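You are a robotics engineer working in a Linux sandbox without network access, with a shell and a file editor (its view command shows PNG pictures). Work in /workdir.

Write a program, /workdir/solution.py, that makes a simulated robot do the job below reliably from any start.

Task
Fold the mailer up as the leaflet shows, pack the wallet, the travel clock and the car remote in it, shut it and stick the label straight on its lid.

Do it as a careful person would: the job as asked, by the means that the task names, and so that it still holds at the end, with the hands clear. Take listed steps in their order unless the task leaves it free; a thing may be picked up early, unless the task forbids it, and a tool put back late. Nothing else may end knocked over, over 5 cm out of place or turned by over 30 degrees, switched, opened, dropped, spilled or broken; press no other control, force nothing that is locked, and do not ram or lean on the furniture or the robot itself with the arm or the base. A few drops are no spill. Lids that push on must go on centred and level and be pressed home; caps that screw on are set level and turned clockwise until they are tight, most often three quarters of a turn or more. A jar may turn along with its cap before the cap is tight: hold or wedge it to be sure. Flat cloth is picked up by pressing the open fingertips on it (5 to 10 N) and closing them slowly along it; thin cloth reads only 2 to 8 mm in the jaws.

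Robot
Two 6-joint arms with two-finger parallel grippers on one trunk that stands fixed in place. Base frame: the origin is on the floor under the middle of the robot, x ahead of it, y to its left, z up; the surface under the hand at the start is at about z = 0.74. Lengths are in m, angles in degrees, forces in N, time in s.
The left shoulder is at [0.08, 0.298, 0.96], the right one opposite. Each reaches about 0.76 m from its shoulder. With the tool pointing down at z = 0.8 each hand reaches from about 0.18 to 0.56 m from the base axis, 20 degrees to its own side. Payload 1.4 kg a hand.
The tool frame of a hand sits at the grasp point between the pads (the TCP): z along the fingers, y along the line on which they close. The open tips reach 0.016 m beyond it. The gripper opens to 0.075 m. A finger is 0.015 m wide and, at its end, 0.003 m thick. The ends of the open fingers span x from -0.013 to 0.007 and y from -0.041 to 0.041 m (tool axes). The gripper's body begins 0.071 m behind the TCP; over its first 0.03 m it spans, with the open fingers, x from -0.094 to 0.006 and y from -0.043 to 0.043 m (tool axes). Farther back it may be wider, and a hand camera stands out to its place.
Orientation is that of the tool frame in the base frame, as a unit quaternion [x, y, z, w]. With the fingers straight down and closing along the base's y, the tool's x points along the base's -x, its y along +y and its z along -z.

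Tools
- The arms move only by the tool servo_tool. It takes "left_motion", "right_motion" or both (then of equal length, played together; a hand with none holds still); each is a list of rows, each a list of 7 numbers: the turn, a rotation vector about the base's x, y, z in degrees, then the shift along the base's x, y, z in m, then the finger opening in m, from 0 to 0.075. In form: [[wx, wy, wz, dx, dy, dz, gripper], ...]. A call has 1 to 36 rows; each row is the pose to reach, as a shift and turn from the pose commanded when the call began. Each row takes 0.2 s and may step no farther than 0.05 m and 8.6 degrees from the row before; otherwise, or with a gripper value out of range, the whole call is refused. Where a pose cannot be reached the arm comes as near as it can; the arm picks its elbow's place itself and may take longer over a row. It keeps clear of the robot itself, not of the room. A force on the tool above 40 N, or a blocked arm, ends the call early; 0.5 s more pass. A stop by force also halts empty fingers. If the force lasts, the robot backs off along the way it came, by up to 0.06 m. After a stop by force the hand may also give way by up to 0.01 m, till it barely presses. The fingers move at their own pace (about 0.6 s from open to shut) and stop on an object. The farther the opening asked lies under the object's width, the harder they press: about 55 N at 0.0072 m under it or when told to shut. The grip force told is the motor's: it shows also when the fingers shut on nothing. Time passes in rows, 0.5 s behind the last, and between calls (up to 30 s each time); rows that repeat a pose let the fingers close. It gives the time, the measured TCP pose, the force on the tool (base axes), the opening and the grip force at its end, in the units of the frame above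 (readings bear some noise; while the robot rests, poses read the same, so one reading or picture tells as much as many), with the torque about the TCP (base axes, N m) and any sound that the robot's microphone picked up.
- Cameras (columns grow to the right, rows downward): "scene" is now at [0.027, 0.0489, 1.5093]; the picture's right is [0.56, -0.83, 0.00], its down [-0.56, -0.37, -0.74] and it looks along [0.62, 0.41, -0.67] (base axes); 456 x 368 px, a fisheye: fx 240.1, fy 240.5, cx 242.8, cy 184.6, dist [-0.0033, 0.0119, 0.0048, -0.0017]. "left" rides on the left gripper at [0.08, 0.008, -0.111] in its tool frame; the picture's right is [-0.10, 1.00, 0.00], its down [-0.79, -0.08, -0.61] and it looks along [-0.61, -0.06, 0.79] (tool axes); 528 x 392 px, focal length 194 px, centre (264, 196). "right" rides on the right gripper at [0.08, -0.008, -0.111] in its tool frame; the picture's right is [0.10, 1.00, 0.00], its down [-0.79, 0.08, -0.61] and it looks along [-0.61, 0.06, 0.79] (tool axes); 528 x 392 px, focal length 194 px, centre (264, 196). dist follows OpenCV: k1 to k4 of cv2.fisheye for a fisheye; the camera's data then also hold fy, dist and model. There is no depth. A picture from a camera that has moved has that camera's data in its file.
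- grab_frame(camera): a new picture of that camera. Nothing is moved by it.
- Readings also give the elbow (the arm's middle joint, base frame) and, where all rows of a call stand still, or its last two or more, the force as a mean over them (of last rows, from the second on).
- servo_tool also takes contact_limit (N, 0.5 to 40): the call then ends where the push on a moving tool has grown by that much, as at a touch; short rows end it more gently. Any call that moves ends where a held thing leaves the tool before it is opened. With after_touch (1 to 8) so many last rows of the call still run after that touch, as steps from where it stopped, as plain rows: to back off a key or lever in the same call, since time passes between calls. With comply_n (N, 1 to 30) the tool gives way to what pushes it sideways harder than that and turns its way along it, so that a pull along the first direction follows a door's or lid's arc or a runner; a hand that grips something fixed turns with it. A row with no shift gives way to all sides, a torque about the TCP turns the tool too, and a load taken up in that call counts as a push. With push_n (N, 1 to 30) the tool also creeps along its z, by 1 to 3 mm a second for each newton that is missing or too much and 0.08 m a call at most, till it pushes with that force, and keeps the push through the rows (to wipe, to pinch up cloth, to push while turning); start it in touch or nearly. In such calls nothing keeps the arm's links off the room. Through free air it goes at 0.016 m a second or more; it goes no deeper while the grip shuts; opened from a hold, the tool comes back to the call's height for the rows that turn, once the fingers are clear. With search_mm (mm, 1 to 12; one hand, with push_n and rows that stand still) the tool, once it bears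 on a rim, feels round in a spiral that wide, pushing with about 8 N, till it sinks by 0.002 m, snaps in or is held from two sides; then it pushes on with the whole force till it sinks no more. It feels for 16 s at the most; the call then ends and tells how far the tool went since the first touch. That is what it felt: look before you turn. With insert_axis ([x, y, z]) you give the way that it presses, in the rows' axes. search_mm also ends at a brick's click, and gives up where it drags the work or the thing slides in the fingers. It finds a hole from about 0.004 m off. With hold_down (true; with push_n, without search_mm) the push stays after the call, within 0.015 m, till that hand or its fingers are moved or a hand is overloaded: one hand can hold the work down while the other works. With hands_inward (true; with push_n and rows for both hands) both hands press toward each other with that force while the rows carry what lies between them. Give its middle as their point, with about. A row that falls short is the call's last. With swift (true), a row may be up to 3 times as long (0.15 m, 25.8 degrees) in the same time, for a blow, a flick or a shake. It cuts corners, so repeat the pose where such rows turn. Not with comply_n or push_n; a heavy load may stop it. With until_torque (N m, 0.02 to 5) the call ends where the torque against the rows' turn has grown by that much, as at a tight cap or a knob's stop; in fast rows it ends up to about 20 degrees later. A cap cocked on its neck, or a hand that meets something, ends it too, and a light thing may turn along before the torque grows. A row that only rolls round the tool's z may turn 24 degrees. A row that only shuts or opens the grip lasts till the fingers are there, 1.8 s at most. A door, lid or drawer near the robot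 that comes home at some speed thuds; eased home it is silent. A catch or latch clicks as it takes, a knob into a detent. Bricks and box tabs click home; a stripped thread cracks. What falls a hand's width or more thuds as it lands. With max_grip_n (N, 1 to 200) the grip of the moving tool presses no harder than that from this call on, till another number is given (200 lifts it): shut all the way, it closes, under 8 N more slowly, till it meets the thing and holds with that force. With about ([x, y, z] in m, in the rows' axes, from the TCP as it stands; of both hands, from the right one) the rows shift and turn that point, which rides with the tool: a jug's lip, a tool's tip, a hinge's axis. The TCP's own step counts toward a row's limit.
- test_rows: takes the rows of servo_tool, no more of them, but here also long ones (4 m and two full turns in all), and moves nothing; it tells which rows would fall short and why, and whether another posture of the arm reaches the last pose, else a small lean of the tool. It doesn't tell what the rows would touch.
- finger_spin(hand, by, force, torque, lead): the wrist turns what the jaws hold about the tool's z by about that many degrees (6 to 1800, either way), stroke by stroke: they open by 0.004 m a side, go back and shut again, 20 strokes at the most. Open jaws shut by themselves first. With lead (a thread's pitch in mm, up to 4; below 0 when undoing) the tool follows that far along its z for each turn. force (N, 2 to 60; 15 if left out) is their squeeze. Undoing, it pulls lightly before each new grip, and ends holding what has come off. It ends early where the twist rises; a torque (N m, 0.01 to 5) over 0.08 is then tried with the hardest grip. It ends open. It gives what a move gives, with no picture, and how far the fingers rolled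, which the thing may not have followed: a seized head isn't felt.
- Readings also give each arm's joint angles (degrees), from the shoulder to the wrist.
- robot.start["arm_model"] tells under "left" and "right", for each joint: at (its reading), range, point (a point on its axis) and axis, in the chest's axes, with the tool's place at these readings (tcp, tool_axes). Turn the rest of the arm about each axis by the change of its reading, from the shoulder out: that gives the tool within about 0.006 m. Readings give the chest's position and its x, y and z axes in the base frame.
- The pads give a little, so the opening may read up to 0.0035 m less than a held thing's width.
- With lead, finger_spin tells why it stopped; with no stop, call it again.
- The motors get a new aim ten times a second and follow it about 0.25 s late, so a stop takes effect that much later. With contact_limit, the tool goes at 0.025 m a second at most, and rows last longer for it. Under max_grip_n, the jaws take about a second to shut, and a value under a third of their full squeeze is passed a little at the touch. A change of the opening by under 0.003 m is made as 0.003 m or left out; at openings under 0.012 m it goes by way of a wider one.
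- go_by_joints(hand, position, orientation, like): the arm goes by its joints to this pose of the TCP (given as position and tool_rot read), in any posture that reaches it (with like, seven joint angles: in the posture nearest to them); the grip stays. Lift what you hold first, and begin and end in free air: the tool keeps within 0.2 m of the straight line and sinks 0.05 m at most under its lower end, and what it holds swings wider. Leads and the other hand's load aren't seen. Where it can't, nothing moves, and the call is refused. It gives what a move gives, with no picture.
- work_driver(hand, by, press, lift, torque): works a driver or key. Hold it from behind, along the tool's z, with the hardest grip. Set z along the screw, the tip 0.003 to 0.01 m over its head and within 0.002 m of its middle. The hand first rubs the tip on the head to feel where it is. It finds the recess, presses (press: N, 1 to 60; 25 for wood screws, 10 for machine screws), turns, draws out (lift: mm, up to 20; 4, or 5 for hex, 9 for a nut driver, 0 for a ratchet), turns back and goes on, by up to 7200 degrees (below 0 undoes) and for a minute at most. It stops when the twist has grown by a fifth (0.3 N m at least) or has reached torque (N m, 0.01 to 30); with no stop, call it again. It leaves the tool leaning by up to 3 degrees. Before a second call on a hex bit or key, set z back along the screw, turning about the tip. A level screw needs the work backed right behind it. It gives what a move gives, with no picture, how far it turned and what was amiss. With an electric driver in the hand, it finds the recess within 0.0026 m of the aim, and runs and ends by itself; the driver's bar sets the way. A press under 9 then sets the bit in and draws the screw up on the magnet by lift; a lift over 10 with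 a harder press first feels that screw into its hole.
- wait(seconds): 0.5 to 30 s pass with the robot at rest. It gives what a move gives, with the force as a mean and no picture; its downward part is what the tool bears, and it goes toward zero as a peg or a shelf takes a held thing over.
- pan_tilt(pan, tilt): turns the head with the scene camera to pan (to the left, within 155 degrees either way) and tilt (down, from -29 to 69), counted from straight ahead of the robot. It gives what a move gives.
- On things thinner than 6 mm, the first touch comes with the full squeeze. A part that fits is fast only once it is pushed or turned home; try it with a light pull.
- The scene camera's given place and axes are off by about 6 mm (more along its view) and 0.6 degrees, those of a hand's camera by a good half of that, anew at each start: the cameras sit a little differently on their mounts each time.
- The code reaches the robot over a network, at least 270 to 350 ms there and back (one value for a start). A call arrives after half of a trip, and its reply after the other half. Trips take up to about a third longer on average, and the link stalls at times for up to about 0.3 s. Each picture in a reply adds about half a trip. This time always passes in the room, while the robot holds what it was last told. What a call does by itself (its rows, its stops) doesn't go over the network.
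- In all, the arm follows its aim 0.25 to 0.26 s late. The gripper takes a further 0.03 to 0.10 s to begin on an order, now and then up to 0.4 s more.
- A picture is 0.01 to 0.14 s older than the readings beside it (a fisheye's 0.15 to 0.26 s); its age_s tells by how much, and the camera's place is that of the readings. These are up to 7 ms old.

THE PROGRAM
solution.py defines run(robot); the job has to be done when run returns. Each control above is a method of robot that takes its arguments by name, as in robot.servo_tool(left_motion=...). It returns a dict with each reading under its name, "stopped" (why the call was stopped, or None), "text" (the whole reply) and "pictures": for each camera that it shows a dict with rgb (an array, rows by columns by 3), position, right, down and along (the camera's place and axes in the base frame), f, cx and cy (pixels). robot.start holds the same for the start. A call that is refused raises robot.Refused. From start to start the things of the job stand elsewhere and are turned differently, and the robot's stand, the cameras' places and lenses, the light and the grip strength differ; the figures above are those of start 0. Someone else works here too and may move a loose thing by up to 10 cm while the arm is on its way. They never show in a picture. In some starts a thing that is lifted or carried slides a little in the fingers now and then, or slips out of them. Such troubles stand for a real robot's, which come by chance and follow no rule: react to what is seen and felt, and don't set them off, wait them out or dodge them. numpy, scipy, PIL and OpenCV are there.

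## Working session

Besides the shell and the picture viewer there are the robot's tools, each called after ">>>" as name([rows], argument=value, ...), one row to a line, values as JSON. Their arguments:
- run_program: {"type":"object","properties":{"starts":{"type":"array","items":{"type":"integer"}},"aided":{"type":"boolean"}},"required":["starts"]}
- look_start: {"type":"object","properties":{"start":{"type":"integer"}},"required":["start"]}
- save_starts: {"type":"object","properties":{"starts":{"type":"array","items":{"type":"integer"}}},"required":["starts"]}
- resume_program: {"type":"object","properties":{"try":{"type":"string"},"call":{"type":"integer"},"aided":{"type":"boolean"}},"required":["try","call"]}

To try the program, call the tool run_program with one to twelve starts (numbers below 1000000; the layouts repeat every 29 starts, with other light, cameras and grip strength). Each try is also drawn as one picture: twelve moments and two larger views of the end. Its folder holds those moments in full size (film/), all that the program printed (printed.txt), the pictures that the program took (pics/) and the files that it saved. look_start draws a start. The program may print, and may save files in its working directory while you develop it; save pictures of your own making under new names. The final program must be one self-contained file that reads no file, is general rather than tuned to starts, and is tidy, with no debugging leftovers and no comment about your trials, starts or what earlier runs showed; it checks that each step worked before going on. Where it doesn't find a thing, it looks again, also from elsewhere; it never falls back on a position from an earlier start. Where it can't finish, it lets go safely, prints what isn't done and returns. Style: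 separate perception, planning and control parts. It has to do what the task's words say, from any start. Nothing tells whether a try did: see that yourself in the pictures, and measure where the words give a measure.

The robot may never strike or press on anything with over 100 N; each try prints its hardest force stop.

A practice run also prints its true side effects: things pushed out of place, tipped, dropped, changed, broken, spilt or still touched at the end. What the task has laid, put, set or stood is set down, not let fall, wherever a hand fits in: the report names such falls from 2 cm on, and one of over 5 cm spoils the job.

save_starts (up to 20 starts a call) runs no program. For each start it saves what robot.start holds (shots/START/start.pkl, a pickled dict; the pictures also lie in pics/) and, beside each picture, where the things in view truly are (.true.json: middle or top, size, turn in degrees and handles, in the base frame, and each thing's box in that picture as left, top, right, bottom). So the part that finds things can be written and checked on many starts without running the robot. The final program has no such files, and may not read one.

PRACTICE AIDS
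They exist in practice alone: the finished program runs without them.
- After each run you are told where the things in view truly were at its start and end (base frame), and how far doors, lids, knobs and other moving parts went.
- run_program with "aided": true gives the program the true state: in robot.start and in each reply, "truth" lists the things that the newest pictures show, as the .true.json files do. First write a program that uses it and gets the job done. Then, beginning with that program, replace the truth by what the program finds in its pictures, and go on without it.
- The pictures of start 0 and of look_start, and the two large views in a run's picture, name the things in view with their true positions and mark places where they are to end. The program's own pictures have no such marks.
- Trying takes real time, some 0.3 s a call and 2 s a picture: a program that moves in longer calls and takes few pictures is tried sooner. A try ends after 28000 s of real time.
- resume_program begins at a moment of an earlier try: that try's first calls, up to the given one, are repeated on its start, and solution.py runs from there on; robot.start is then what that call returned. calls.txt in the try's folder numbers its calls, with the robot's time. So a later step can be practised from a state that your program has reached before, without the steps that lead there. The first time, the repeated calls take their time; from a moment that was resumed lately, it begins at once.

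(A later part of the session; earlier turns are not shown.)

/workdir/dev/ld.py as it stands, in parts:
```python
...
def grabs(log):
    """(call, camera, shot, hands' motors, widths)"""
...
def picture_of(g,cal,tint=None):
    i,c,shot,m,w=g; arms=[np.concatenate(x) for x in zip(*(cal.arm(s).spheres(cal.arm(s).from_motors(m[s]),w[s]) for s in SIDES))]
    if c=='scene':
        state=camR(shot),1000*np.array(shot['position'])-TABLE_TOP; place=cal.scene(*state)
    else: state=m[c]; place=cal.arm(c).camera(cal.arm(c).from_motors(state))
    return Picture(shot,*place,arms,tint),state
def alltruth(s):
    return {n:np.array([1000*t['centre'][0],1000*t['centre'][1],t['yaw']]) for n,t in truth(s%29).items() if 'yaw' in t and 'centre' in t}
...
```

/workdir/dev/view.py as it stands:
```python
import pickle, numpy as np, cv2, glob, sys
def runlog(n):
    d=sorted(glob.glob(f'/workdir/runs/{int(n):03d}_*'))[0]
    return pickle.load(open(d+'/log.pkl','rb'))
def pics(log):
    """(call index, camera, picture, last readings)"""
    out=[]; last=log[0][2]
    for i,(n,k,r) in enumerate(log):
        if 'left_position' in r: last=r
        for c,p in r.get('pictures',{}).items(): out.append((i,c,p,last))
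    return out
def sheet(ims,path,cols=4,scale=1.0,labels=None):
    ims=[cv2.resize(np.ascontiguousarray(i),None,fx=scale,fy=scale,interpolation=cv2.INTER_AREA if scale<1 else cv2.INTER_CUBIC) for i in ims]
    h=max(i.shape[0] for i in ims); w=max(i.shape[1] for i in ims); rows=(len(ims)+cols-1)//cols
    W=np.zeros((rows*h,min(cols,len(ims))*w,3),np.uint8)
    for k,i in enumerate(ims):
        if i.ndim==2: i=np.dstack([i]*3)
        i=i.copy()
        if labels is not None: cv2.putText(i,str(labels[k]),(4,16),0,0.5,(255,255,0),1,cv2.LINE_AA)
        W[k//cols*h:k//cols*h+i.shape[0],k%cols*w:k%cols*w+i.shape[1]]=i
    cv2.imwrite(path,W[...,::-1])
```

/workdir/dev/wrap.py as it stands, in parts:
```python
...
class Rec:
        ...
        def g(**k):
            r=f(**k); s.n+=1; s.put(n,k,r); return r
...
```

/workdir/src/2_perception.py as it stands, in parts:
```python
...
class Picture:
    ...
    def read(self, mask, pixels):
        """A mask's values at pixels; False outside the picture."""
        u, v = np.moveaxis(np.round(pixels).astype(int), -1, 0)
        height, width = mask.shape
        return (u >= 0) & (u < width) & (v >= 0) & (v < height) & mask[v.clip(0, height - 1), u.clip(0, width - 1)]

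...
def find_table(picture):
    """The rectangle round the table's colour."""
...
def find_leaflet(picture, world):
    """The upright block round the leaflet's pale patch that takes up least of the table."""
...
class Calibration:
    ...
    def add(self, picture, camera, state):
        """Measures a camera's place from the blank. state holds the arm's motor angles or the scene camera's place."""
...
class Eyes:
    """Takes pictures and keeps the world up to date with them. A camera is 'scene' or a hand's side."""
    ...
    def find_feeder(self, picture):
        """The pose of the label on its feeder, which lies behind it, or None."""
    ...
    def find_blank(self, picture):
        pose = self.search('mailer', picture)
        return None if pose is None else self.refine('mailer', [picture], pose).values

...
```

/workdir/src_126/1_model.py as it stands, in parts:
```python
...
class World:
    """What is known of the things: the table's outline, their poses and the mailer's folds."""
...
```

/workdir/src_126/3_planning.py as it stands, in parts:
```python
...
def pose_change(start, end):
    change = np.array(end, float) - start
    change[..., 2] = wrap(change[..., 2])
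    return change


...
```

```bash
cd /workdir/dev; cat > i8.py <<'E'
from ld import *
import os
seen=set(); L=[]
for d in sorted(glob.glob('/workdir/runs/1[12]*_start*'),reverse=True):
    s=int(d.split('start')[1])
    if s in seen or not os.path.exists(d+'/ck0.pkl'): continue
    seen.add(s); L.append((d,s))
for d,s in L[int(sys.argv[1])::2]:
    log=W.read(d+'/log.bin'); g=[g for g in grabs(log[:14]) if g[1]=='scene'][0]
    world=World(); E=Eyes(None,world); p,_=picture_of(g,E.calibration); world.table=find_table(p); world.leaflet=find_leaflet(p,world)
    T=alltruth(s); t0=time.time(); b=E.find_blank(p); sb=E.score; f=E.find_feeder(p); sf=E.score
    print(s,pose_change(T['mailer'],b).round(),round(sb,2),pose_change(T['label'],f).round() if 'label' in T else f.round(),round(sf,2),round(time.time()-t0,1))
E
(for k in 0 1; do python i8.py $k > /tmp/i8_$k.txt 2>&1 & done; wait); cat /tmp/i8_*.txt | cut -c1-150
```

```text
71 [-5.  4.  1.] 0.84 [1. 0. 0.] 0.67 0.3
69 [  8. -11.   0.] 0.88 [  7. -10.  -1.] 0.74 0.3
67 [10.  3. -1.] 0.83 [-3.  2. -0.] 0.84 0.3
61 [17.  9. -0.] 0.82 [11.  5.  0.] 0.77 0.4
59 [-1. 12.  1.] 0.89 [ 5. 13.  0.] 0.76 0.4
23 [ 4.  3. -1.] 0.86 [-2. -1. -1.] 0.67 0.4
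7 [-17.  -4.   0.] 0.72 [-16.   3.   0.] 0.72 0.4
37 [ 4. -0.  1.] 0.83 [ 4.  1. -0.] 0.78 0.4
34 [ 7.  3. -0.] 0.8 [8. 2. 0.] 0.75 0.4
26 [13.  2.  0.] 0.86 [ 650. -358.  -70.] 0.76 0.4
21 [ 4. -4. -0.] 0.87 [ 2. -5. -1.] 0.82 0.4
4 [ 4. -3. -1.] 0.89 [-1.  1. -0.] 0.82 0.3
19 [3. 4. 0.] 0.88 [4. 6. 1.] 0.71 0.3
14 [-1.  3. -0.] 0.71 [-1.  6. -1.] 0.78 0.3
1 [2. 5. 0.] 0.87 [-0.  6. -1.] 0.73 0.3
3 [-5.  5. -0.] 0.89 [-5. 14. -0.] 0.79 0.3
22 [ 1. -1. -1.] 0.9 [-10.  -0.  -2.] 0.69 0.3
16 [3. 2. 0.] 0.77 [5. 3. 0.] 0.84 0.3
10 [-12.  -6.   1.] 0.71 [-10. -11.   1.] 0.7 0.3
18 [-1.  5.  0.] 0.63 [ 3. 10.  0.] 0.74 0.3
6 [ 4.  4. -0.] 0.66 [8. 5. 1.] 0.84 0.3
11 [-5.  4. -0.] 0.88 [-5.  2. -1.] 0.81 0.3
70 [5. 3. 0.] 0.83 [ 5.  6. -1.] 0.78 0.3
68 [13. 11.  0.] 0.69 [11.  5.  0.] 0.7 0.3
62 [ 2.  5. -1.] 0.84 [ 0.  2. -0.] 0.82 0.3
60 [ 4.  5. -0.] 0.85 [4. 7. 1.] 0.76 0.3
58 [ -8. -12.  -1.] 0.86 [-10. -10.  -1.] 0.67 0.3
15 [2. 1. 1.] 0.9 [4. 4. 1.] 0.76 0.3
47 [12.  8. -0.] 0.64 [ 9.  8. -1.] 0.75 0.4
35 [ 9.  4. -1.] 0.64 [11.  1.  0.] 0.81 0.4
28 [-8.  6. -0.] 0.77 [-17.  17.  -0.] 0.86 0.3
25 [ 3. -6.  0.] 0.8 [  2. -13.   0.] 0.75 0.3
9 [ 0. -1.  0.] 0.82 [ 1. -1.  1.] 0.81 0.4
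2 [ 2.  1. -1.] 0.85 [-4.  8. -0.] 0.79 0.4
17 [-11.   3.  -0.] 0.75 [-9. -0. -0.] 0.81 0.3
12 [-4.  2. -0.] 0.81 [-6. -1. -0.] 0.81 0.3
5 [ 2. -1. -1.] 0.79 [-3. -3. -1.] 0.71 0.3
27 [-4.  3.  0.] 0.79 [-5.  5.  1.] 0.79 0.3
20 [ 8.  6. -1.] 0.82 [ 7. -1. -1.] 0.85 0.4
13 [-3. -1.  0.] 0.88 [-6. -1. -1.] 0.72 0.3
8 [ 6. -4.  1.] 0.83 [ 7. -3. -1.] 0.75 0.3
0 [-5.  5. -0.] 0.87 [-5. 10. -0.] 0.75 0.3
24 [  3. -14.  -0.] 0.75 [  3. -15.  -0.] 0.85 0.3
```

```bash
cd /workdir; for s in 23 68 69 70 58; do echo "--- $s"; grep -n -B4 -A5 -E "INTERR" runs/126_start$s/dev.txt | cut -c1-200; done; grep -E "press|NOTE" runs/126_start58/dev.txt | cut -c1-100
```

```text
--- 23
57-346   994 close remote True 0.77 scene err [-6.  -5.   5.3] err [-3.  -4.2  0.4]
58-348  1000 > carry remote 1 [ 366. -181.    9.] w 33.0
59-349  1006    NOTE the right forearm leant on something, up to 10 N 
60-349  1006    STOP stopped in row 11 (right hand): the arm was blocked; the commanded pose is now the measured one
61:349  1006    INTERRUPTED stopped in row 11 (right hand): the arm was blocked; the commanded pose is now the measured one
62-349  1006 > back_off
63-350  1008    NOTE the right forearm leant on something, up to 6 N 
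64-350  1008    STOP stopped in row 6 (right hand): the force on the tool changed by as much as was asked; the commanded pose now l
65-359  1026 look [] [424.  40. -89.] moved [0. 6. 2.] true  | est fr=90 ba=88 | err [ 0.5 -1.3  0.1]  sh 0.71 0.1s 
66-360  1026 in box remote False 0.0 [200.3 -52.    8. ] -48 tilt 0 [0.74, 0.756]
--- 68
42-270   727    STOP stopped in row 28 (right hand): the held thing left the tool; the commanded pose is now the measured one
43-272   731    STOP stopped in row 4 (right hand): the held thing left the tool; the commanded pose is now the measured one
44-279   756    STOP stopped in row 17 (right hand): the held thing left the tool; the commanded pose is now the measured one
45-280   758    STOP stopped in row 5 (right hand): the force on the tool passed its limit at 40 N (the readings are from after the
46:280   758    INTERRUPTED stopped in row 5 (right hand): the force on the tool passed its limit at 40 N (the readings are from after the stop); the commanded pose is now the measured one
47-280   758 > back_off
48-289   774 look ['right outer', 'right inner'] [366.  12. -83.] moved [-14.  -0.  -0.] true lt=3 li=51 ri=74 rbe=86 ro=52 rt=40 rfe=84 | est fr=85 ba=80 li=7 | err [ 0.6 -0.5 -0.3] ri=7 sh 0.89 0.2s
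49-298   798 look [] [375.  12. -83.] moved [-5. -3. -1.] true lt=3 ba=79 li=6 fr=91 ri=74 rt=39 rfe=87 | est rbe=88 ro=51 li=53 | err [-0.8 -0.7  0.1]  sh 0.82 0.1s 
50-306   836    STOP stopped in row 3 (right hand): the held thing left the tool; the commanded pose is now the measured one
51-308   844    press right 30 9.4 F32 i108.4 b83.2 0
--- 69
25-170   462    trim [1.2] > [1.2] F 1.3>1.3 fr=36 ri=72 rbe=-4 li=17 > fr=36 ri=72 rbe=-4 li=17
26-176   483 look ['back'] [423. -42. -73.] moved [-1.  1.  1.] true lt=3 li=51 ri=71 | est fr=36 ba=79 li=8 | err [-0.4 -1.7 -0.1]  sh 0.77 0.2s 
27-182   504    trim [8.5] > [2.9] F 3.5>8.0 fr=138 ri=71 ba=81 rfe=-3 li=6 > lfe=-13 fr=143 ri=71 ba=81 rfe=-13 li=6
28-184   515    NOTE left hand out of reach, approached as far as the arm can row 17 (row 17: the arm would meet the other arm; short by 0.011 m and 0.0 degrees)
29:184   515    INTERRUPTED left hand out of reach, approached as far as the arm can
30-184   515 > back_off
31-185   518    NOTE left hand out of reach, approached as far as the arm can row 10 (row 10: the arm would meet the other arm; short by 0.012 m and 0.0 degrees)
32-193   532 look ['front'] [423. -50. -74.] moved [ 0. -6. -1.] true lt=3 li=51 ri=53 | est fr=85 ba=78 li=8 | err [ 0.2 -0.1  0. ]  sh 0.86 0.1s 
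33-193   532 == 6 build the right side
34-201   553 look [] [423. -50. -74.] moved [-0.  0. -0.] true lt=3 li=51 ri=53 | est fr=84 ba=79 li=6 | err [-0.8 -1.3  0.1]  sh 0.87 0.1s 
--- 70
7- 63   110 > raking clock
8- 65   129 close clock True 0.87 scene err [ 2.8  4.7 -0.7] err [ 1.  -0.3 -0.3]
9- 71   148 close clock True 0.9 scene err [ 1.7  4.2 -2.3] err [ 2.6 -0.7  0.5]
10- 73   155    STOP stopped in row 4 (left hand): the held thing left the tool; the commanded pose is now the measured one
11: 73   155    INTERRUPTED stopped in row 4 (left hand): the held thing left the tool; the commanded pose is now the measured one
12- 73   155 > back_off
13- 80   169 > put_aside wallet
14- 83   174 close wallet True 0.85 scene err [-1.4 -1.  -0.6] err [ 3.4 -1.6 -0.5]
15- 85   181 > carry wallet -1 [401. 551.   6.] w 49.0
16- 89   193 > put_aside remote
--- 58
284   788    press right 30 9.4 F29 i108.3 b85.7 0
287   800    press right 31 9.1 F31 i108.2 b85.6 0
290   812    press right 32 9.7 F31 i108.4 b85.6 0
293   823    NOTE heard click
293   823    press right 32 9.4 F30 i89.9 b86.0 1
359  1020    press left 30 9.4 F33 i99.9 b88.0 1
362  1031    press left 31 9.1 F30 i108.2 b88.2 1
365  1042    press left 32 9.7 F32 i108.4 b88.2 1
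366  1048    NOTE heard click
368  1053    press left 32 9.4 F36 i88.9 b89.3 2
```

```bash
cd /workdir; sed -n 1,430p src/3_planning.py
```

```text
# ======================================================================================================================
# Planning
# ======================================================================================================================

def stance(forward, lean=0, yaw=0, heading=0):
    """Tool axes. With all angles 0 the fingers point down and close along x, and the camera is toward -y. The tool is
    turned by yaw, leant to +x, its tips are swung to +y, and the whole is turned by heading."""
    return rot(Z, heading) @ rot(X, forward) @ rot(Y, lean) @ rot(Z, yaw + 90) @ np.diag([-1., 1, -1])


class Aim:
    """A waypoint of a hand: where a point of the tool is to be, the tool's axes, the opening and the force to exert.

    The tool's point lies between the tips, or on the inner face of finger 1 or -1, edge toward the camera and depth
    behind the tips. The way to it is made at pace mm a row, and it is held for dwell rows. Where a waypoint has a
    stay, the force is corrected till the point is really there, and kept up for so many seconds.
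    """

    def __init__(self, point, axes, grip=0, force=(0, 0, 0), finger=0, edge=0, depth=0, torque=(0, 0, 0), pace=10, dwell=0):
        self.point, self.axes, self.grip = np.array(point, float), axes, grip
        self.force, self.torque = np.array(force, float), np.array(torque, float)
        self.at = np.array([edge, finger * grip / 2, 16 - depth], float)
        self.pace, self.dwell, self.stay = pace, dwell, 0

    def but(self, **changes):
        changed = copy.copy(self)
        changed.__dict__.update(changes)
        return changed

    def shifted(self, shift, **changes):
        return self.but(point=self.point + shift, **changes)

    def for_side(self, side):
        """The same waypoint for the right hand, and its mirror image for the left."""
        mirror, swap = np.array([side, 1, 1]), np.array([1, side, 1])
        return self.but(point=mirror * self.point, axes=mirror[:, None] * self.axes * swap, at=swap * self.at,
                        force=mirror * self.force, torque=side * mirror * self.torque)

    def moved(self, R, t):
        return self.but(point=apply(R, self.point) + t, axes=R @ self.axes, force=apply(R, self.force),
                        torque=apply(R, self.torque))

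    def placed(self, pose):
        return self.moved(*frame(pose))

    def drawn_back(self, distance, **changes):
        return self.shifted(-distance * self.axes[..., 2], **changes)

    @property
    def tool(self):
        return self.axes, self.point - apply(self.axes, self.at)


def placed(aims, side, pose):
    return [aim.for_side(side).placed(pose) for aim in aims]


def pose_change(start, end):
    change = np.array(end, float) - start
    change[..., 2] = wrap(change[..., 2])
    return change


def poses_between(start, end):
    return np.linspace(start, end, 2 + int(np.linalg.norm((end - start) * POSE_WEIGHTS) / 20))[1:]


def parked(side):
    return Aim((200, -500 * side, 265), stance(12, 0, 10 * side, -90 - 50 * side), 75, dwell=2)


def sweep(make, start, stop, step=5, pace=10, dwell=0):
    """The waypoints that a function makes for evenly spaced values."""
    values = np.linspace(start, stop, int(np.ceil(abs(stop - start) / step)) + 1)
    return [make(value).but(pace=pace, dwell=dwell * (value == stop)) for value in values]


def overfold(make, start, peak, pace, stay=2):
    """The waypoints that push a fold to a peak past its place, as it springs back, and give its crease time to set."""
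    *way, last = sweep(make, start, peak, pace=pace, dwell=3)
    return [*way, last.but(stay=stay)]


# ---- Room and routes -------------------------------------------------------------------------------------------------

def clearance(middles, radii, shape):
    """How far sets of spheres keep from a shape."""
    return np.min([(solid.distance((middles - t) @ R) - radii).min(-1) for solid, R, t in shape], axis=0)


def room_for(arm, aim, obstacles):
    """The room (mm) that waypoints leave to the obstacles and the ends of the joints, and the motors' aim to the trunk."""
    q = arm.solve(*aim.tool)
    pushed = q + arm.GIVE * arm.torques(arm.links(q), aim.point, aim.force, aim.torque)
    spheres, told = arm.spheres(q, aim.grip), Arm(arm.side).spheres(arm.to_motors(pushed), aim.grip)
    return np.min([3 * arm.slack(q), 3 * arm.slack(pushed), clearance(*spheres, obstacles), arm.own_room(*spheres),
                   2 * (clearance(*told, TRUNK) - arm.caution)], axis=0)


def is_off_table(aim):
    R, p = aim.tool
    return (Arm.HAND[:, :3] @ R[Z] + p[Z] - Arm.HAND[:, 3]).min() > 12


def find_route(start, goal, samples, room, weights, margin):
    """The shortest way over sample points on which room() keeps a margin, or what it has near the two ends."""
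    ends = np.array([start, goal], float)
    allowed = np.minimum(room(ends) - 2, margin)

    def free(points):
        return room(points) >= np.minimum(margin, (allowed + 0.12 * cdist(points * weights, ends * weights)).min(1))

    def passable(a, b):
        return free(np.linspace(a, b, 3 + int(np.linalg.norm((b - a) * weights) / 12))).all()

    if passable(*ends):
        return ends
    nodes = np.vstack([ends, samples[free(samples)]])
    lengths = cdist(nodes * weights, nodes * weights) + 250
    checked = set()
    for _ in range(600):
        _, previous = dijkstra(lengths, indices=1, return_predecessors=True)
        if previous[0] < 0:
            break
        route = [0]
        while route[-1] != 1:
            route.append(previous[route[-1]])
        for a, b in zip(route, route[1:]):
            if (a, b) not in checked and not passable(nodes[a], nodes[b]):
                lengths[a, b] = lengths[b, a] = np.inf
                break
            checked.add((a, b))
        else:
            return nodes[route]
    return None


def arm_route(hand, goal, grip, obstacles, other):
    """Joint angles by way of which a hand gets to a goal, clear of the obstacles, the table and the other arm."""
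    other_middles, other_radii = other.spheres()

    def room(q):
        middles, radii = hand.arm.spheres(q, grip, hand.load)
        apart = cdist(middles.reshape(-1, 3), other_middles).reshape(*middles.shape[:2], -1) - other_radii
        return np.min([clearance(middles, radii, obstacles), (middles[..., 2] - radii).min(1), 8 * hand.arm.slack(q),
                       (apart.min(2) - radii).min(1), hand.arm.own_room(middles, radii)], axis=0)

    random = np.random.default_rng(0)
    for margin, scatter in ((22, 14), (14, 22), (8, 10), (3, 18)):
        share = np.clip(random.uniform(-0.3, 1.3, (400, 1)), 0, 1)
        samples = hand.q + share * (goal - hand.q) + random.normal(0, scatter, (400, 6)) * random.uniform(0.3, 1.3, (400, 1))
        route = find_route(hand.q, goal, samples, room, np.array([7, 7, 6, 3.5, 3.5, 1.5]), margin)
        if route is not None:
            return route
    raise Trouble('a hand finds no free way')


# ---- Manoeuvres ------------------------------------------------------------------------------------------------------
# Each is a list of waypoints in the mailer's frame, written for the right hand. It begins in free air. A hold ends
# holding and is left by running it backward; the others end in free air.

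def drag(side, points):
    """In the world's frame: a fingertip presses on the blank and goes through points, and on for what it loses."""
    ways = unit(np.diff(points, axis=0, prepend=points[:1]))
    aims = [Aim(point + [0, 0, BOARD], stance(ramp(x, [230, 450, 620], [-10, 10, 40]), 18 * side, side * ramp(x, [230, 330], [50, 0]), -90),
                force=3.5 * way - [0, 0, 5], pace=12) for point, x, way in zip(points, points[:, 0], ways)]
    down, up = aims[0].but(force=np.zeros(3)), aims[-1].shifted(6 * ways[-1], force=np.zeros(3))
    return [down.shifted((0, 0, 40)), down, *aims, aims[-1].shifted(8 * ways[-1], dwell=2), up.but(force=aims[0].force), up,
            up.shifted((0, 0, 40))]


def hold_far_outer_wall(press=16):
    def down(z):
        return Aim((-142, 10, z), stance(10, 35), edge=5)

    return [down(50), down(3), down(3).but(force=np.array([-3., 0, -press]), dwell=1)]


def prise_inner_wall(push=8):
    """A fingertip bears on the cut edge of the flat inner wall and takes it up by friction."""
    def edge(x, z, inward=0, down=0, **timing):
        return Aim((x, -22, z), stance(10, 10), 25, (-inward, 0, -down), finger=-1, edge=5, **timing)

    def arc(angle, radius=70.2, effort=1):
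        c, s = cs(angle)
        along, across = effort * ramp(angle, [30, 70], [push, 4]), effort * min(1.7, 0.16 * angle)
        return Aim((176 + radius * c, -22, 0.5 + radius * s), stance(10, 10 + 0.1 * angle), 25,
                   (-along * c - across * s, 0, across * c - along * s), finger=-1, edge=5)

    return [edge(256, 60), edge(256, 10), edge(256, 1), edge(256, 1, 0, 1.5, dwell=1), edge(249, 0, 2, 1.5, pace=3),
            edge(246, 0, 4, 3, pace=3, dwell=1), edge(246, 0, push, 3, dwell=4),
            *sweep(arc, 4, 40, 4, pace=4), *sweep(arc, 45, 100, pace=6, dwell=3),
            arc(100, effort=0), arc(100, 95, 0), Aim((215, -22, 115), stance(10, 10), 25, pace=15)]


def on_inner_wall(angle, forward=0, grip=0, radius=48, press=0, tilt=0, shift=(0, 0, 0), **timing):
    """The jaws round the inner wall, with the base tilted about its front (tilt > 0) or back hinge."""
    c, s = cs(angle)
    hinge, T = np.array([0, -49 if tilt > 0 else 49, 1.5]), rot(X, tilt)
    point = T @ ([175 + radius * c, 0, 2 + radius * s] - hinge) + hinge + shift
    return Aim(point, T @ rot(Y, 90 - angle) @ stance(forward), grip, (0, 0, -press), depth=16, **timing)


def hold_inner_wall(angle, upright=90, press=2):
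    steep = min(angle + 14, upright - 2)
    return [on_inner_wall(steep, grip=50, radius=110), on_inner_wall(steep, grip=50, dwell=2), on_inner_wall(steep, dwell=4),
            *sweep(lambda a: on_inner_wall(a, press=2), steep + 2, upright), on_inner_wall(upright, press=press, dwell=1)]


ANCHORED = 72                                                 # the inner wall's angle as it holds the blank down
TILTS = {'front': (80, -18, 1.0), 'back': (-75, 55, 1.2)}     # the tilt, the hands' lead and the slide per degree


def regrip_inner_wall(before, after):
    return [on_inner_wall(90, before, dwell=1), on_inner_wall(90, before, 12, dwell=2),
            on_inner_wall(90, after, 12, dwell=2), on_inner_wall(90, after, dwell=3)]


def tilt_base(wall):
    """Both hands tip the base over a long wall's hinge, which breaks that crease."""
    peak, lead, slide = TILTS[wall]

    def at(tilt, press):
        return on_inner_wall(90, lead, press=press, tilt=tilt, shift=(0, slide * tilt, 0))

    return [at(0, 0), *sweep(lambda t: at(t, 5), peak / 16, peak, dwell=3), *sweep(lambda t: at(t, 2), peak * 15 / 16, 0)]


def push_front_wall(angle, peak, x=-50):
    """The shut fingertips push the front wall over from behind."""
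    def at(a, effort=1, off=0):
        c, s = cs(a)
        force = effort * ramp(a, [40, 80, 145], [0.5, 3, 3.5])
        if a < 90:
            return Aim((x, -52 - 72 * c - 1.5 * s - off, 72 * s - 13.5), stance(18, 15, 90), force=(0, force, 0))
        return Aim((x, -49 - 57 * c - 4.5 * s, 1.5 + 57 * s - 3 * c), stance(18, 15, 90), force=(0, force * s, force * c))

    first = at(angle, 0, 15)
    return [first.shifted((0, 0, 85 - first.point[2])), first, at(angle, 0), *overfold(at, angle + 5, peak, 6, 6),
            *sweep(lambda a: at(a, 0), peak - 5, 70, 10), Aim((x, -90, 130), stance(18, 15, 90), pace=20)]


def push_back_wall(angle, peak):
    """One finger, reaching in from the side behind the lid, pushes lid and back wall over."""
    def at(a, effort=1, x=62, off=0):
        c, s = cs(a)
        normal = np.array([0, -s, c])
        along = stance(ramp(a, [35, 90, 130, 155], [40, 0, 5, -8]), ramp(a, [35, 90, 145], [55, 55, 35]))[:, 2]
        closing = np.array([0, -cs(min(a, 135))[1], cs(min(a, 135))[0]])
        closing = unit(closing - along * (along @ closing))
        gap = 1.5 + off + (83 - x) * max(0, -along @ normal) / abs(along[0])
        return Aim(np.array([x, 49 + 192 * c, 1.5 + 192 * s]) - gap * normal, np.stack([np.cross(closing, along), closing, along], 1),
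                   50, effort * ramp(a, [35, 80, 145], [0.3, 1.2, 1.3]) * normal, finger=-1)

    return [at(angle, 0, 125, 16), at(angle, 0, off=16), at(angle, 0), *overfold(at, angle + 5, peak, 12, 10),
            *sweep(lambda a: at(a, 0), peak - 5, 80, pace=15), at(80, 0, off=20), at(80, 0, 170, 20).but(pace=20)]


def hold_front_wall(angle, press=16):
    """The jaws come down wide and well to the front, as the wrist would otherwise land on the tuck flap."""
    def at(a, grip, up=0, down=0, **timing):
        (c, s), out = cs(a), max(grip / 2 - 13, 0)
        return Aim((38 + up / 2, -49 - (32 + up) * c - out * s, 1.5 + (32 + up) * s - out * c), rot(X, 90 - a) @ stance(0, 28, 90),
                   grip, (0, 0, -down), **timing)

    return [at(angle, 64, 110, pace=20), at(angle, 64, dwell=1), at(angle, 26, dwell=2), at(angle, 0, dwell=3),
            at(90, 0, down=min(press, 4)), at(90, 0, down=press, dwell=1)]


def shut_tips():
    depth = np.arange(0, 50, 1.5)
    front, back = np.interp(depth, [0, 56], [-7, -52]), np.interp(depth, [0, 76], [6, 10])
    thickness = np.interp(depth, [0, 20, 40, 55], [3, 7, 12, 18])
    return np.concatenate([np.stack([x, k * thickness, -depth], 1) for x in (front, back, (front + back) / 2) for k in (1, -1)])


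def behind_panel(name, folds, spot, axes, force=0., off=0., inward=0.):
    """The shut fingers just touching a panel's outer face near a spot of the flat blank."""
    R, t = panel_frames(folds)[name]
    skin = shut_tips() @ axes.T @ R
    outline = np.float32(PANELS[name].solid.outline)
    over = np.array([cv2.pointPolygonTest(outline, tuple(map(float, p)), False) > 0 for p in skin[:, :2] + spot])
    over[0] = True
    return Aim(R @ [*spot, -skin[over, 2].max() - off] + t, axes, force=force * R[:, 2] - inward * R[:, 0])


def fold_front_ear(peak):
    """The shut fingers push the ear round from behind, while the other hand holds its wall."""
    def at(a, effort=1, up=38, off=0):
        axes = stance(*(ramp(a, [0, 60, 150], ys) for ys in ([28, 32, 25], [30, 30, 52], [-45, -45, -25])))
        return behind_panel('right front ear', {'front': 90, 'right front ear': a}, (132, -49 - up), axes,
                            effort * ramp(a, [0, 15, 150], [0, 1.8, 2.8]), off)

    return [at(0, up=100, off=15), at(0, off=12), *overfold(at, 5, peak, 5), *sweep(lambda a: at(a, 0), peak - 8, 70, 10),
            at(70, 0, up=100, off=10)]


def fold_back_ear(peak):
    """The same under the lid's wing."""
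    def at(a, effort=1, off=0):
        heading, lean, yaw = (ramp(a, [0, 60, 150], ys) for ys in ([5, -62, -73], [50, 50, 37], [14, 15, 0]))
        return behind_panel('right back ear', {'back': 90, 'right back ear': a}, (128, 94), stance(0, lean, yaw, heading),
                            effort * ramp(a, [0, 15, 150], [0, 2, 2.8]), off)

    back = sweep(lambda a: at(a, 0), peak - 8, 70, 10)
    return [at(0, off=14).drawn_back(50), at(0, off=14).but(dwell=1), *overfold(at, 5, peak, 5), *back, back[-1].drawn_back(80)]


def push_lid_back(wall, lid):
    """The shut fingertips bend the upright lid back, so that its wing is out of the side's way."""
    def at(bend, off=0, force=0, **timing):
        R, t = panel_frames({'back': wall, 'lid': bend})['lid']
        return Aim(R @ [60, 195, BOARD + 3 + off] + t, stance(50, 30, 90), force=-force * R[:, 2], **timing)

    return [at(lid, 45), at(lid, 5), at(-24, force=3.5, pace=6, dwell=6), at(lid, 45)]


def hoist_side(inner):
    """The jaws take the inner wall and draw the outer wall up by it, which breaks the outer wall's crease."""
    def at(outer, fold, grip=0, push=0, radius=48, **timing):
        (c, s), (c2, s2) = cs(outer), cs(outer + fold)
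        return Aim((98 + 77 * c + radius * c2, 0, 2 + 77 * s + radius * s2), rot(Y, 90 - outer - fold) @ stance(35), grip,
                   (-push * c, 0, -push * s), depth=16, **timing)

    return [at(0, inner, 30, radius=110), at(0, inner, 30, dwell=2), at(0, inner, dwell=3),
            *sweep(lambda a: at(0, a), inner + 3, 80), *sweep(lambda a: at(a, 80), 5, 20),
            *sweep(lambda a: at(a, 100 - a, push=3), 25, 70, dwell=3),
            *sweep(lambda a: at(a, ramp(a, [35, 65], [50, 35])), 65, 35), at(35, 50, 30, dwell=3), at(35, 50, 30, radius=110, pace=20)]


def on_roll(z, grip, press=0, **timing):
    """The palm on the rolled-over side, a finger each side of it."""
    return Aim((96, -32, z), stance(44), grip, (0, 0, -press), edge=8, depth=76, **timing)


def roll_side():
    """The open jaws catch outer and inner wall as a V, stand it up and close it."""
    def fork(x, z, lean, grip=75, force=(0, 0, 0), y=5, **timing):
        return Aim((x, y, z), rot(Y, lean) @ stance(36), grip, force, finger=1, **timing)

    def vee(outer, fold, height, push):
        up, inward = cs(outer), cs(outer + 90)
        top = [98, 1.5] + 72 * up + 6 * cs(outer + ramp(fold, [105, 170], [12, 55]))
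        inner_tip = top + 48 * cs(outer + fold) + 2 * cs(outer + fold - 90)
        across = [98, 1.5] + height * up - 1.5 * inward - inner_tip
        return fork(*inner_tip, -bearing(*across), np.hypot(*across), (push * inward[0], 0, push * inward[1]),
                    ramp(fold, [105, 170], [5, 10]))

    return [fork(200, 150, 30, 20), fork(197, 90, 30, 20, pace=20, dwell=2), fork(170, 94, 40, 45, pace=6),
            fork(134, 97, 50, force=(-1, 0, 0), pace=6), fork(112, 83, 50, force=(-1, 0, -1), pace=6, dwell=2),
            vee(45, 105, 66, 1).but(pace=6, dwell=4),
            *sweep(lambda a: vee(a, ramp(a, [45, 65], [105, 98]), ramp(a, [45, 70], [66, 55]), 2), 50, 90, pace=5, dwell=2),
            *sweep(lambda f: vee(90, f, ramp(f, [100, 165], [55, 29]), 1), 105, 165, pace=4, dwell=3), on_roll(88, 16, dwell=3)]


def seat_palm():
    return [on_roll(84, 16), on_roll(76, 16, pace=5), on_roll(75, 16, 8, pace=5, dwell=2)]


def press_roll(press, gap):
    """The jaws, all but shut on the roll, keep the tabs over their slots while the palm presses; then they let it slide."""
    return [on_roll(73, 14, 9), on_roll(73, gap, 9, dwell=4), on_roll(73, gap, press, dwell=6), on_roll(73, 14, press, dwell=6)]


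def leave_roll():
    return [on_roll(73, 26, 12, dwell=1), on_roll(78, 26, dwell=1), on_roll(90, 26), on_roll(170, 26, pace=20).shifted((0, -28, 0))]


def on_tuck(grip, press=0, up=0, angle=0, **timing):
    c, s = cs(angle)
    return Aim((45 + up, 49 - (32 + up) * s, 167.5 + (32 + up) * c), rot(X, angle) @ stance(0, 50, 90), grip, (0, 0, -press), **timing)


def hold_tuck(wall=90, lid=0, bend=0, press=8):
    """The jaws take the tuck flap where it is, stand the back wall upright, with a bend in the lid, and press down."""
    def at(aim, *angles):
        (R0, t0), (R, t) = (panel_frames({'back': a, 'lid': b})['lid'] for a, b in ((90, 0), angles))
        return aim.moved(R @ R0.T, t - R @ R0.T @ t0).but(force=aim.force)

    return [*(at(aim, wall, lid) for aim in (on_tuck(30, up=50, pace=20), on_tuck(30, dwell=3), on_tuck(0, dwell=3))),
            at(on_tuck(0, 3), 90, bend), at(on_tuck(0, press, dwell=1), 90, bend)]


def fold_wing(peak):
    def at(a, effort=1, out=48, up=55, off=0):
        marks = [0, 40, 100, 160]
        axes = stance(0, ramp(a, marks, [42, 48, 52, 65]), 30, ramp(a, marks, [-22, -25, -30, -50]))
        wing = part(RIGHT, 'wing')
        return behind_panel(wing, {'back': 90, wing: a}, (87 + out, 120 + up), axes, effort * ramp(a, [0, 15, 160], [0, 3.5, 3]), off)

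    return [Aim((210, 70, 170), stance(0, 45, 30, -25)), at(0, 0, 90, off=20).but(pace=20), at(0, 0, off=12).but(pace=20),
            *overfold(at, 5, peak, 6), *sweep(lambda a: at(a, 0), peak - 10, 80, 10), at(80, 0, off=20),
            at(80, 0, up=120, off=70)]


def on_wing(angle, grip=0, press=0):
    c, s = cs(angle)
    return Aim((87 + 42 * c, 49 - 42 * s, 124.5), rot(Z, 90 - angle) @ stance(55), grip, (0, 0, -press), dwell=2)


def hold_wing(angle):
    """The jaws take the wing where it is and swing it out, clear of the tuck flap's way."""
    return [on_wing(angle, 25).drawn_back(90, dwell=0, pace=20), on_wing(angle, 25), on_wing(angle), on_wing(78, press=2)]


def leave_wing():
    """The wing is swung back in, so that it goes down inside the side."""
    loose = on_wing(92, 9)
    return [on_wing(92), loose, loose.drawn_back(40, dwell=0), on_wing(70, 9).drawn_back(90, dwell=0, pace=20)]


def crease_tuck():
    """From the hold on the tuck flap, bends it forward and lets go."""
    return [*sweep(lambda a: on_tuck(0, 6, angle=a), 0, 70, pace=8, dwell=2), *sweep(lambda a: on_tuck(0, angle=a), 65, 45, pace=8),
            on_tuck(30, angle=45, dwell=2), on_tuck(30, up=55, angle=45, pace=20), on_tuck(75, up=55, angle=20, pace=20)]


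def lid_points(lid, tuck, on_flap, on_lid):
    """(y, z) of two points on the outer faces of the tuck flap and of the lid, so far from the crease between them."""
    crease = np.array([49, 72.5]) + 95 * cs(lid + 90)
    return crease + on_flap * cs(lid + tuck + 90) + 1.5 * cs(lid + tuck), crease - on_lid * cs(lid + 90) + 1.5 * cs(lid)


def across_lid(point, forward, grip, force, finger=1, lean=25):
    return Aim((0, *point), rot(X, forward) @ stance(0, lean, 90), grip, (0, *force), finger=finger, edge=5, pace=8)


def push_tuck(angle, effort=1., off=0, radius=42):
```

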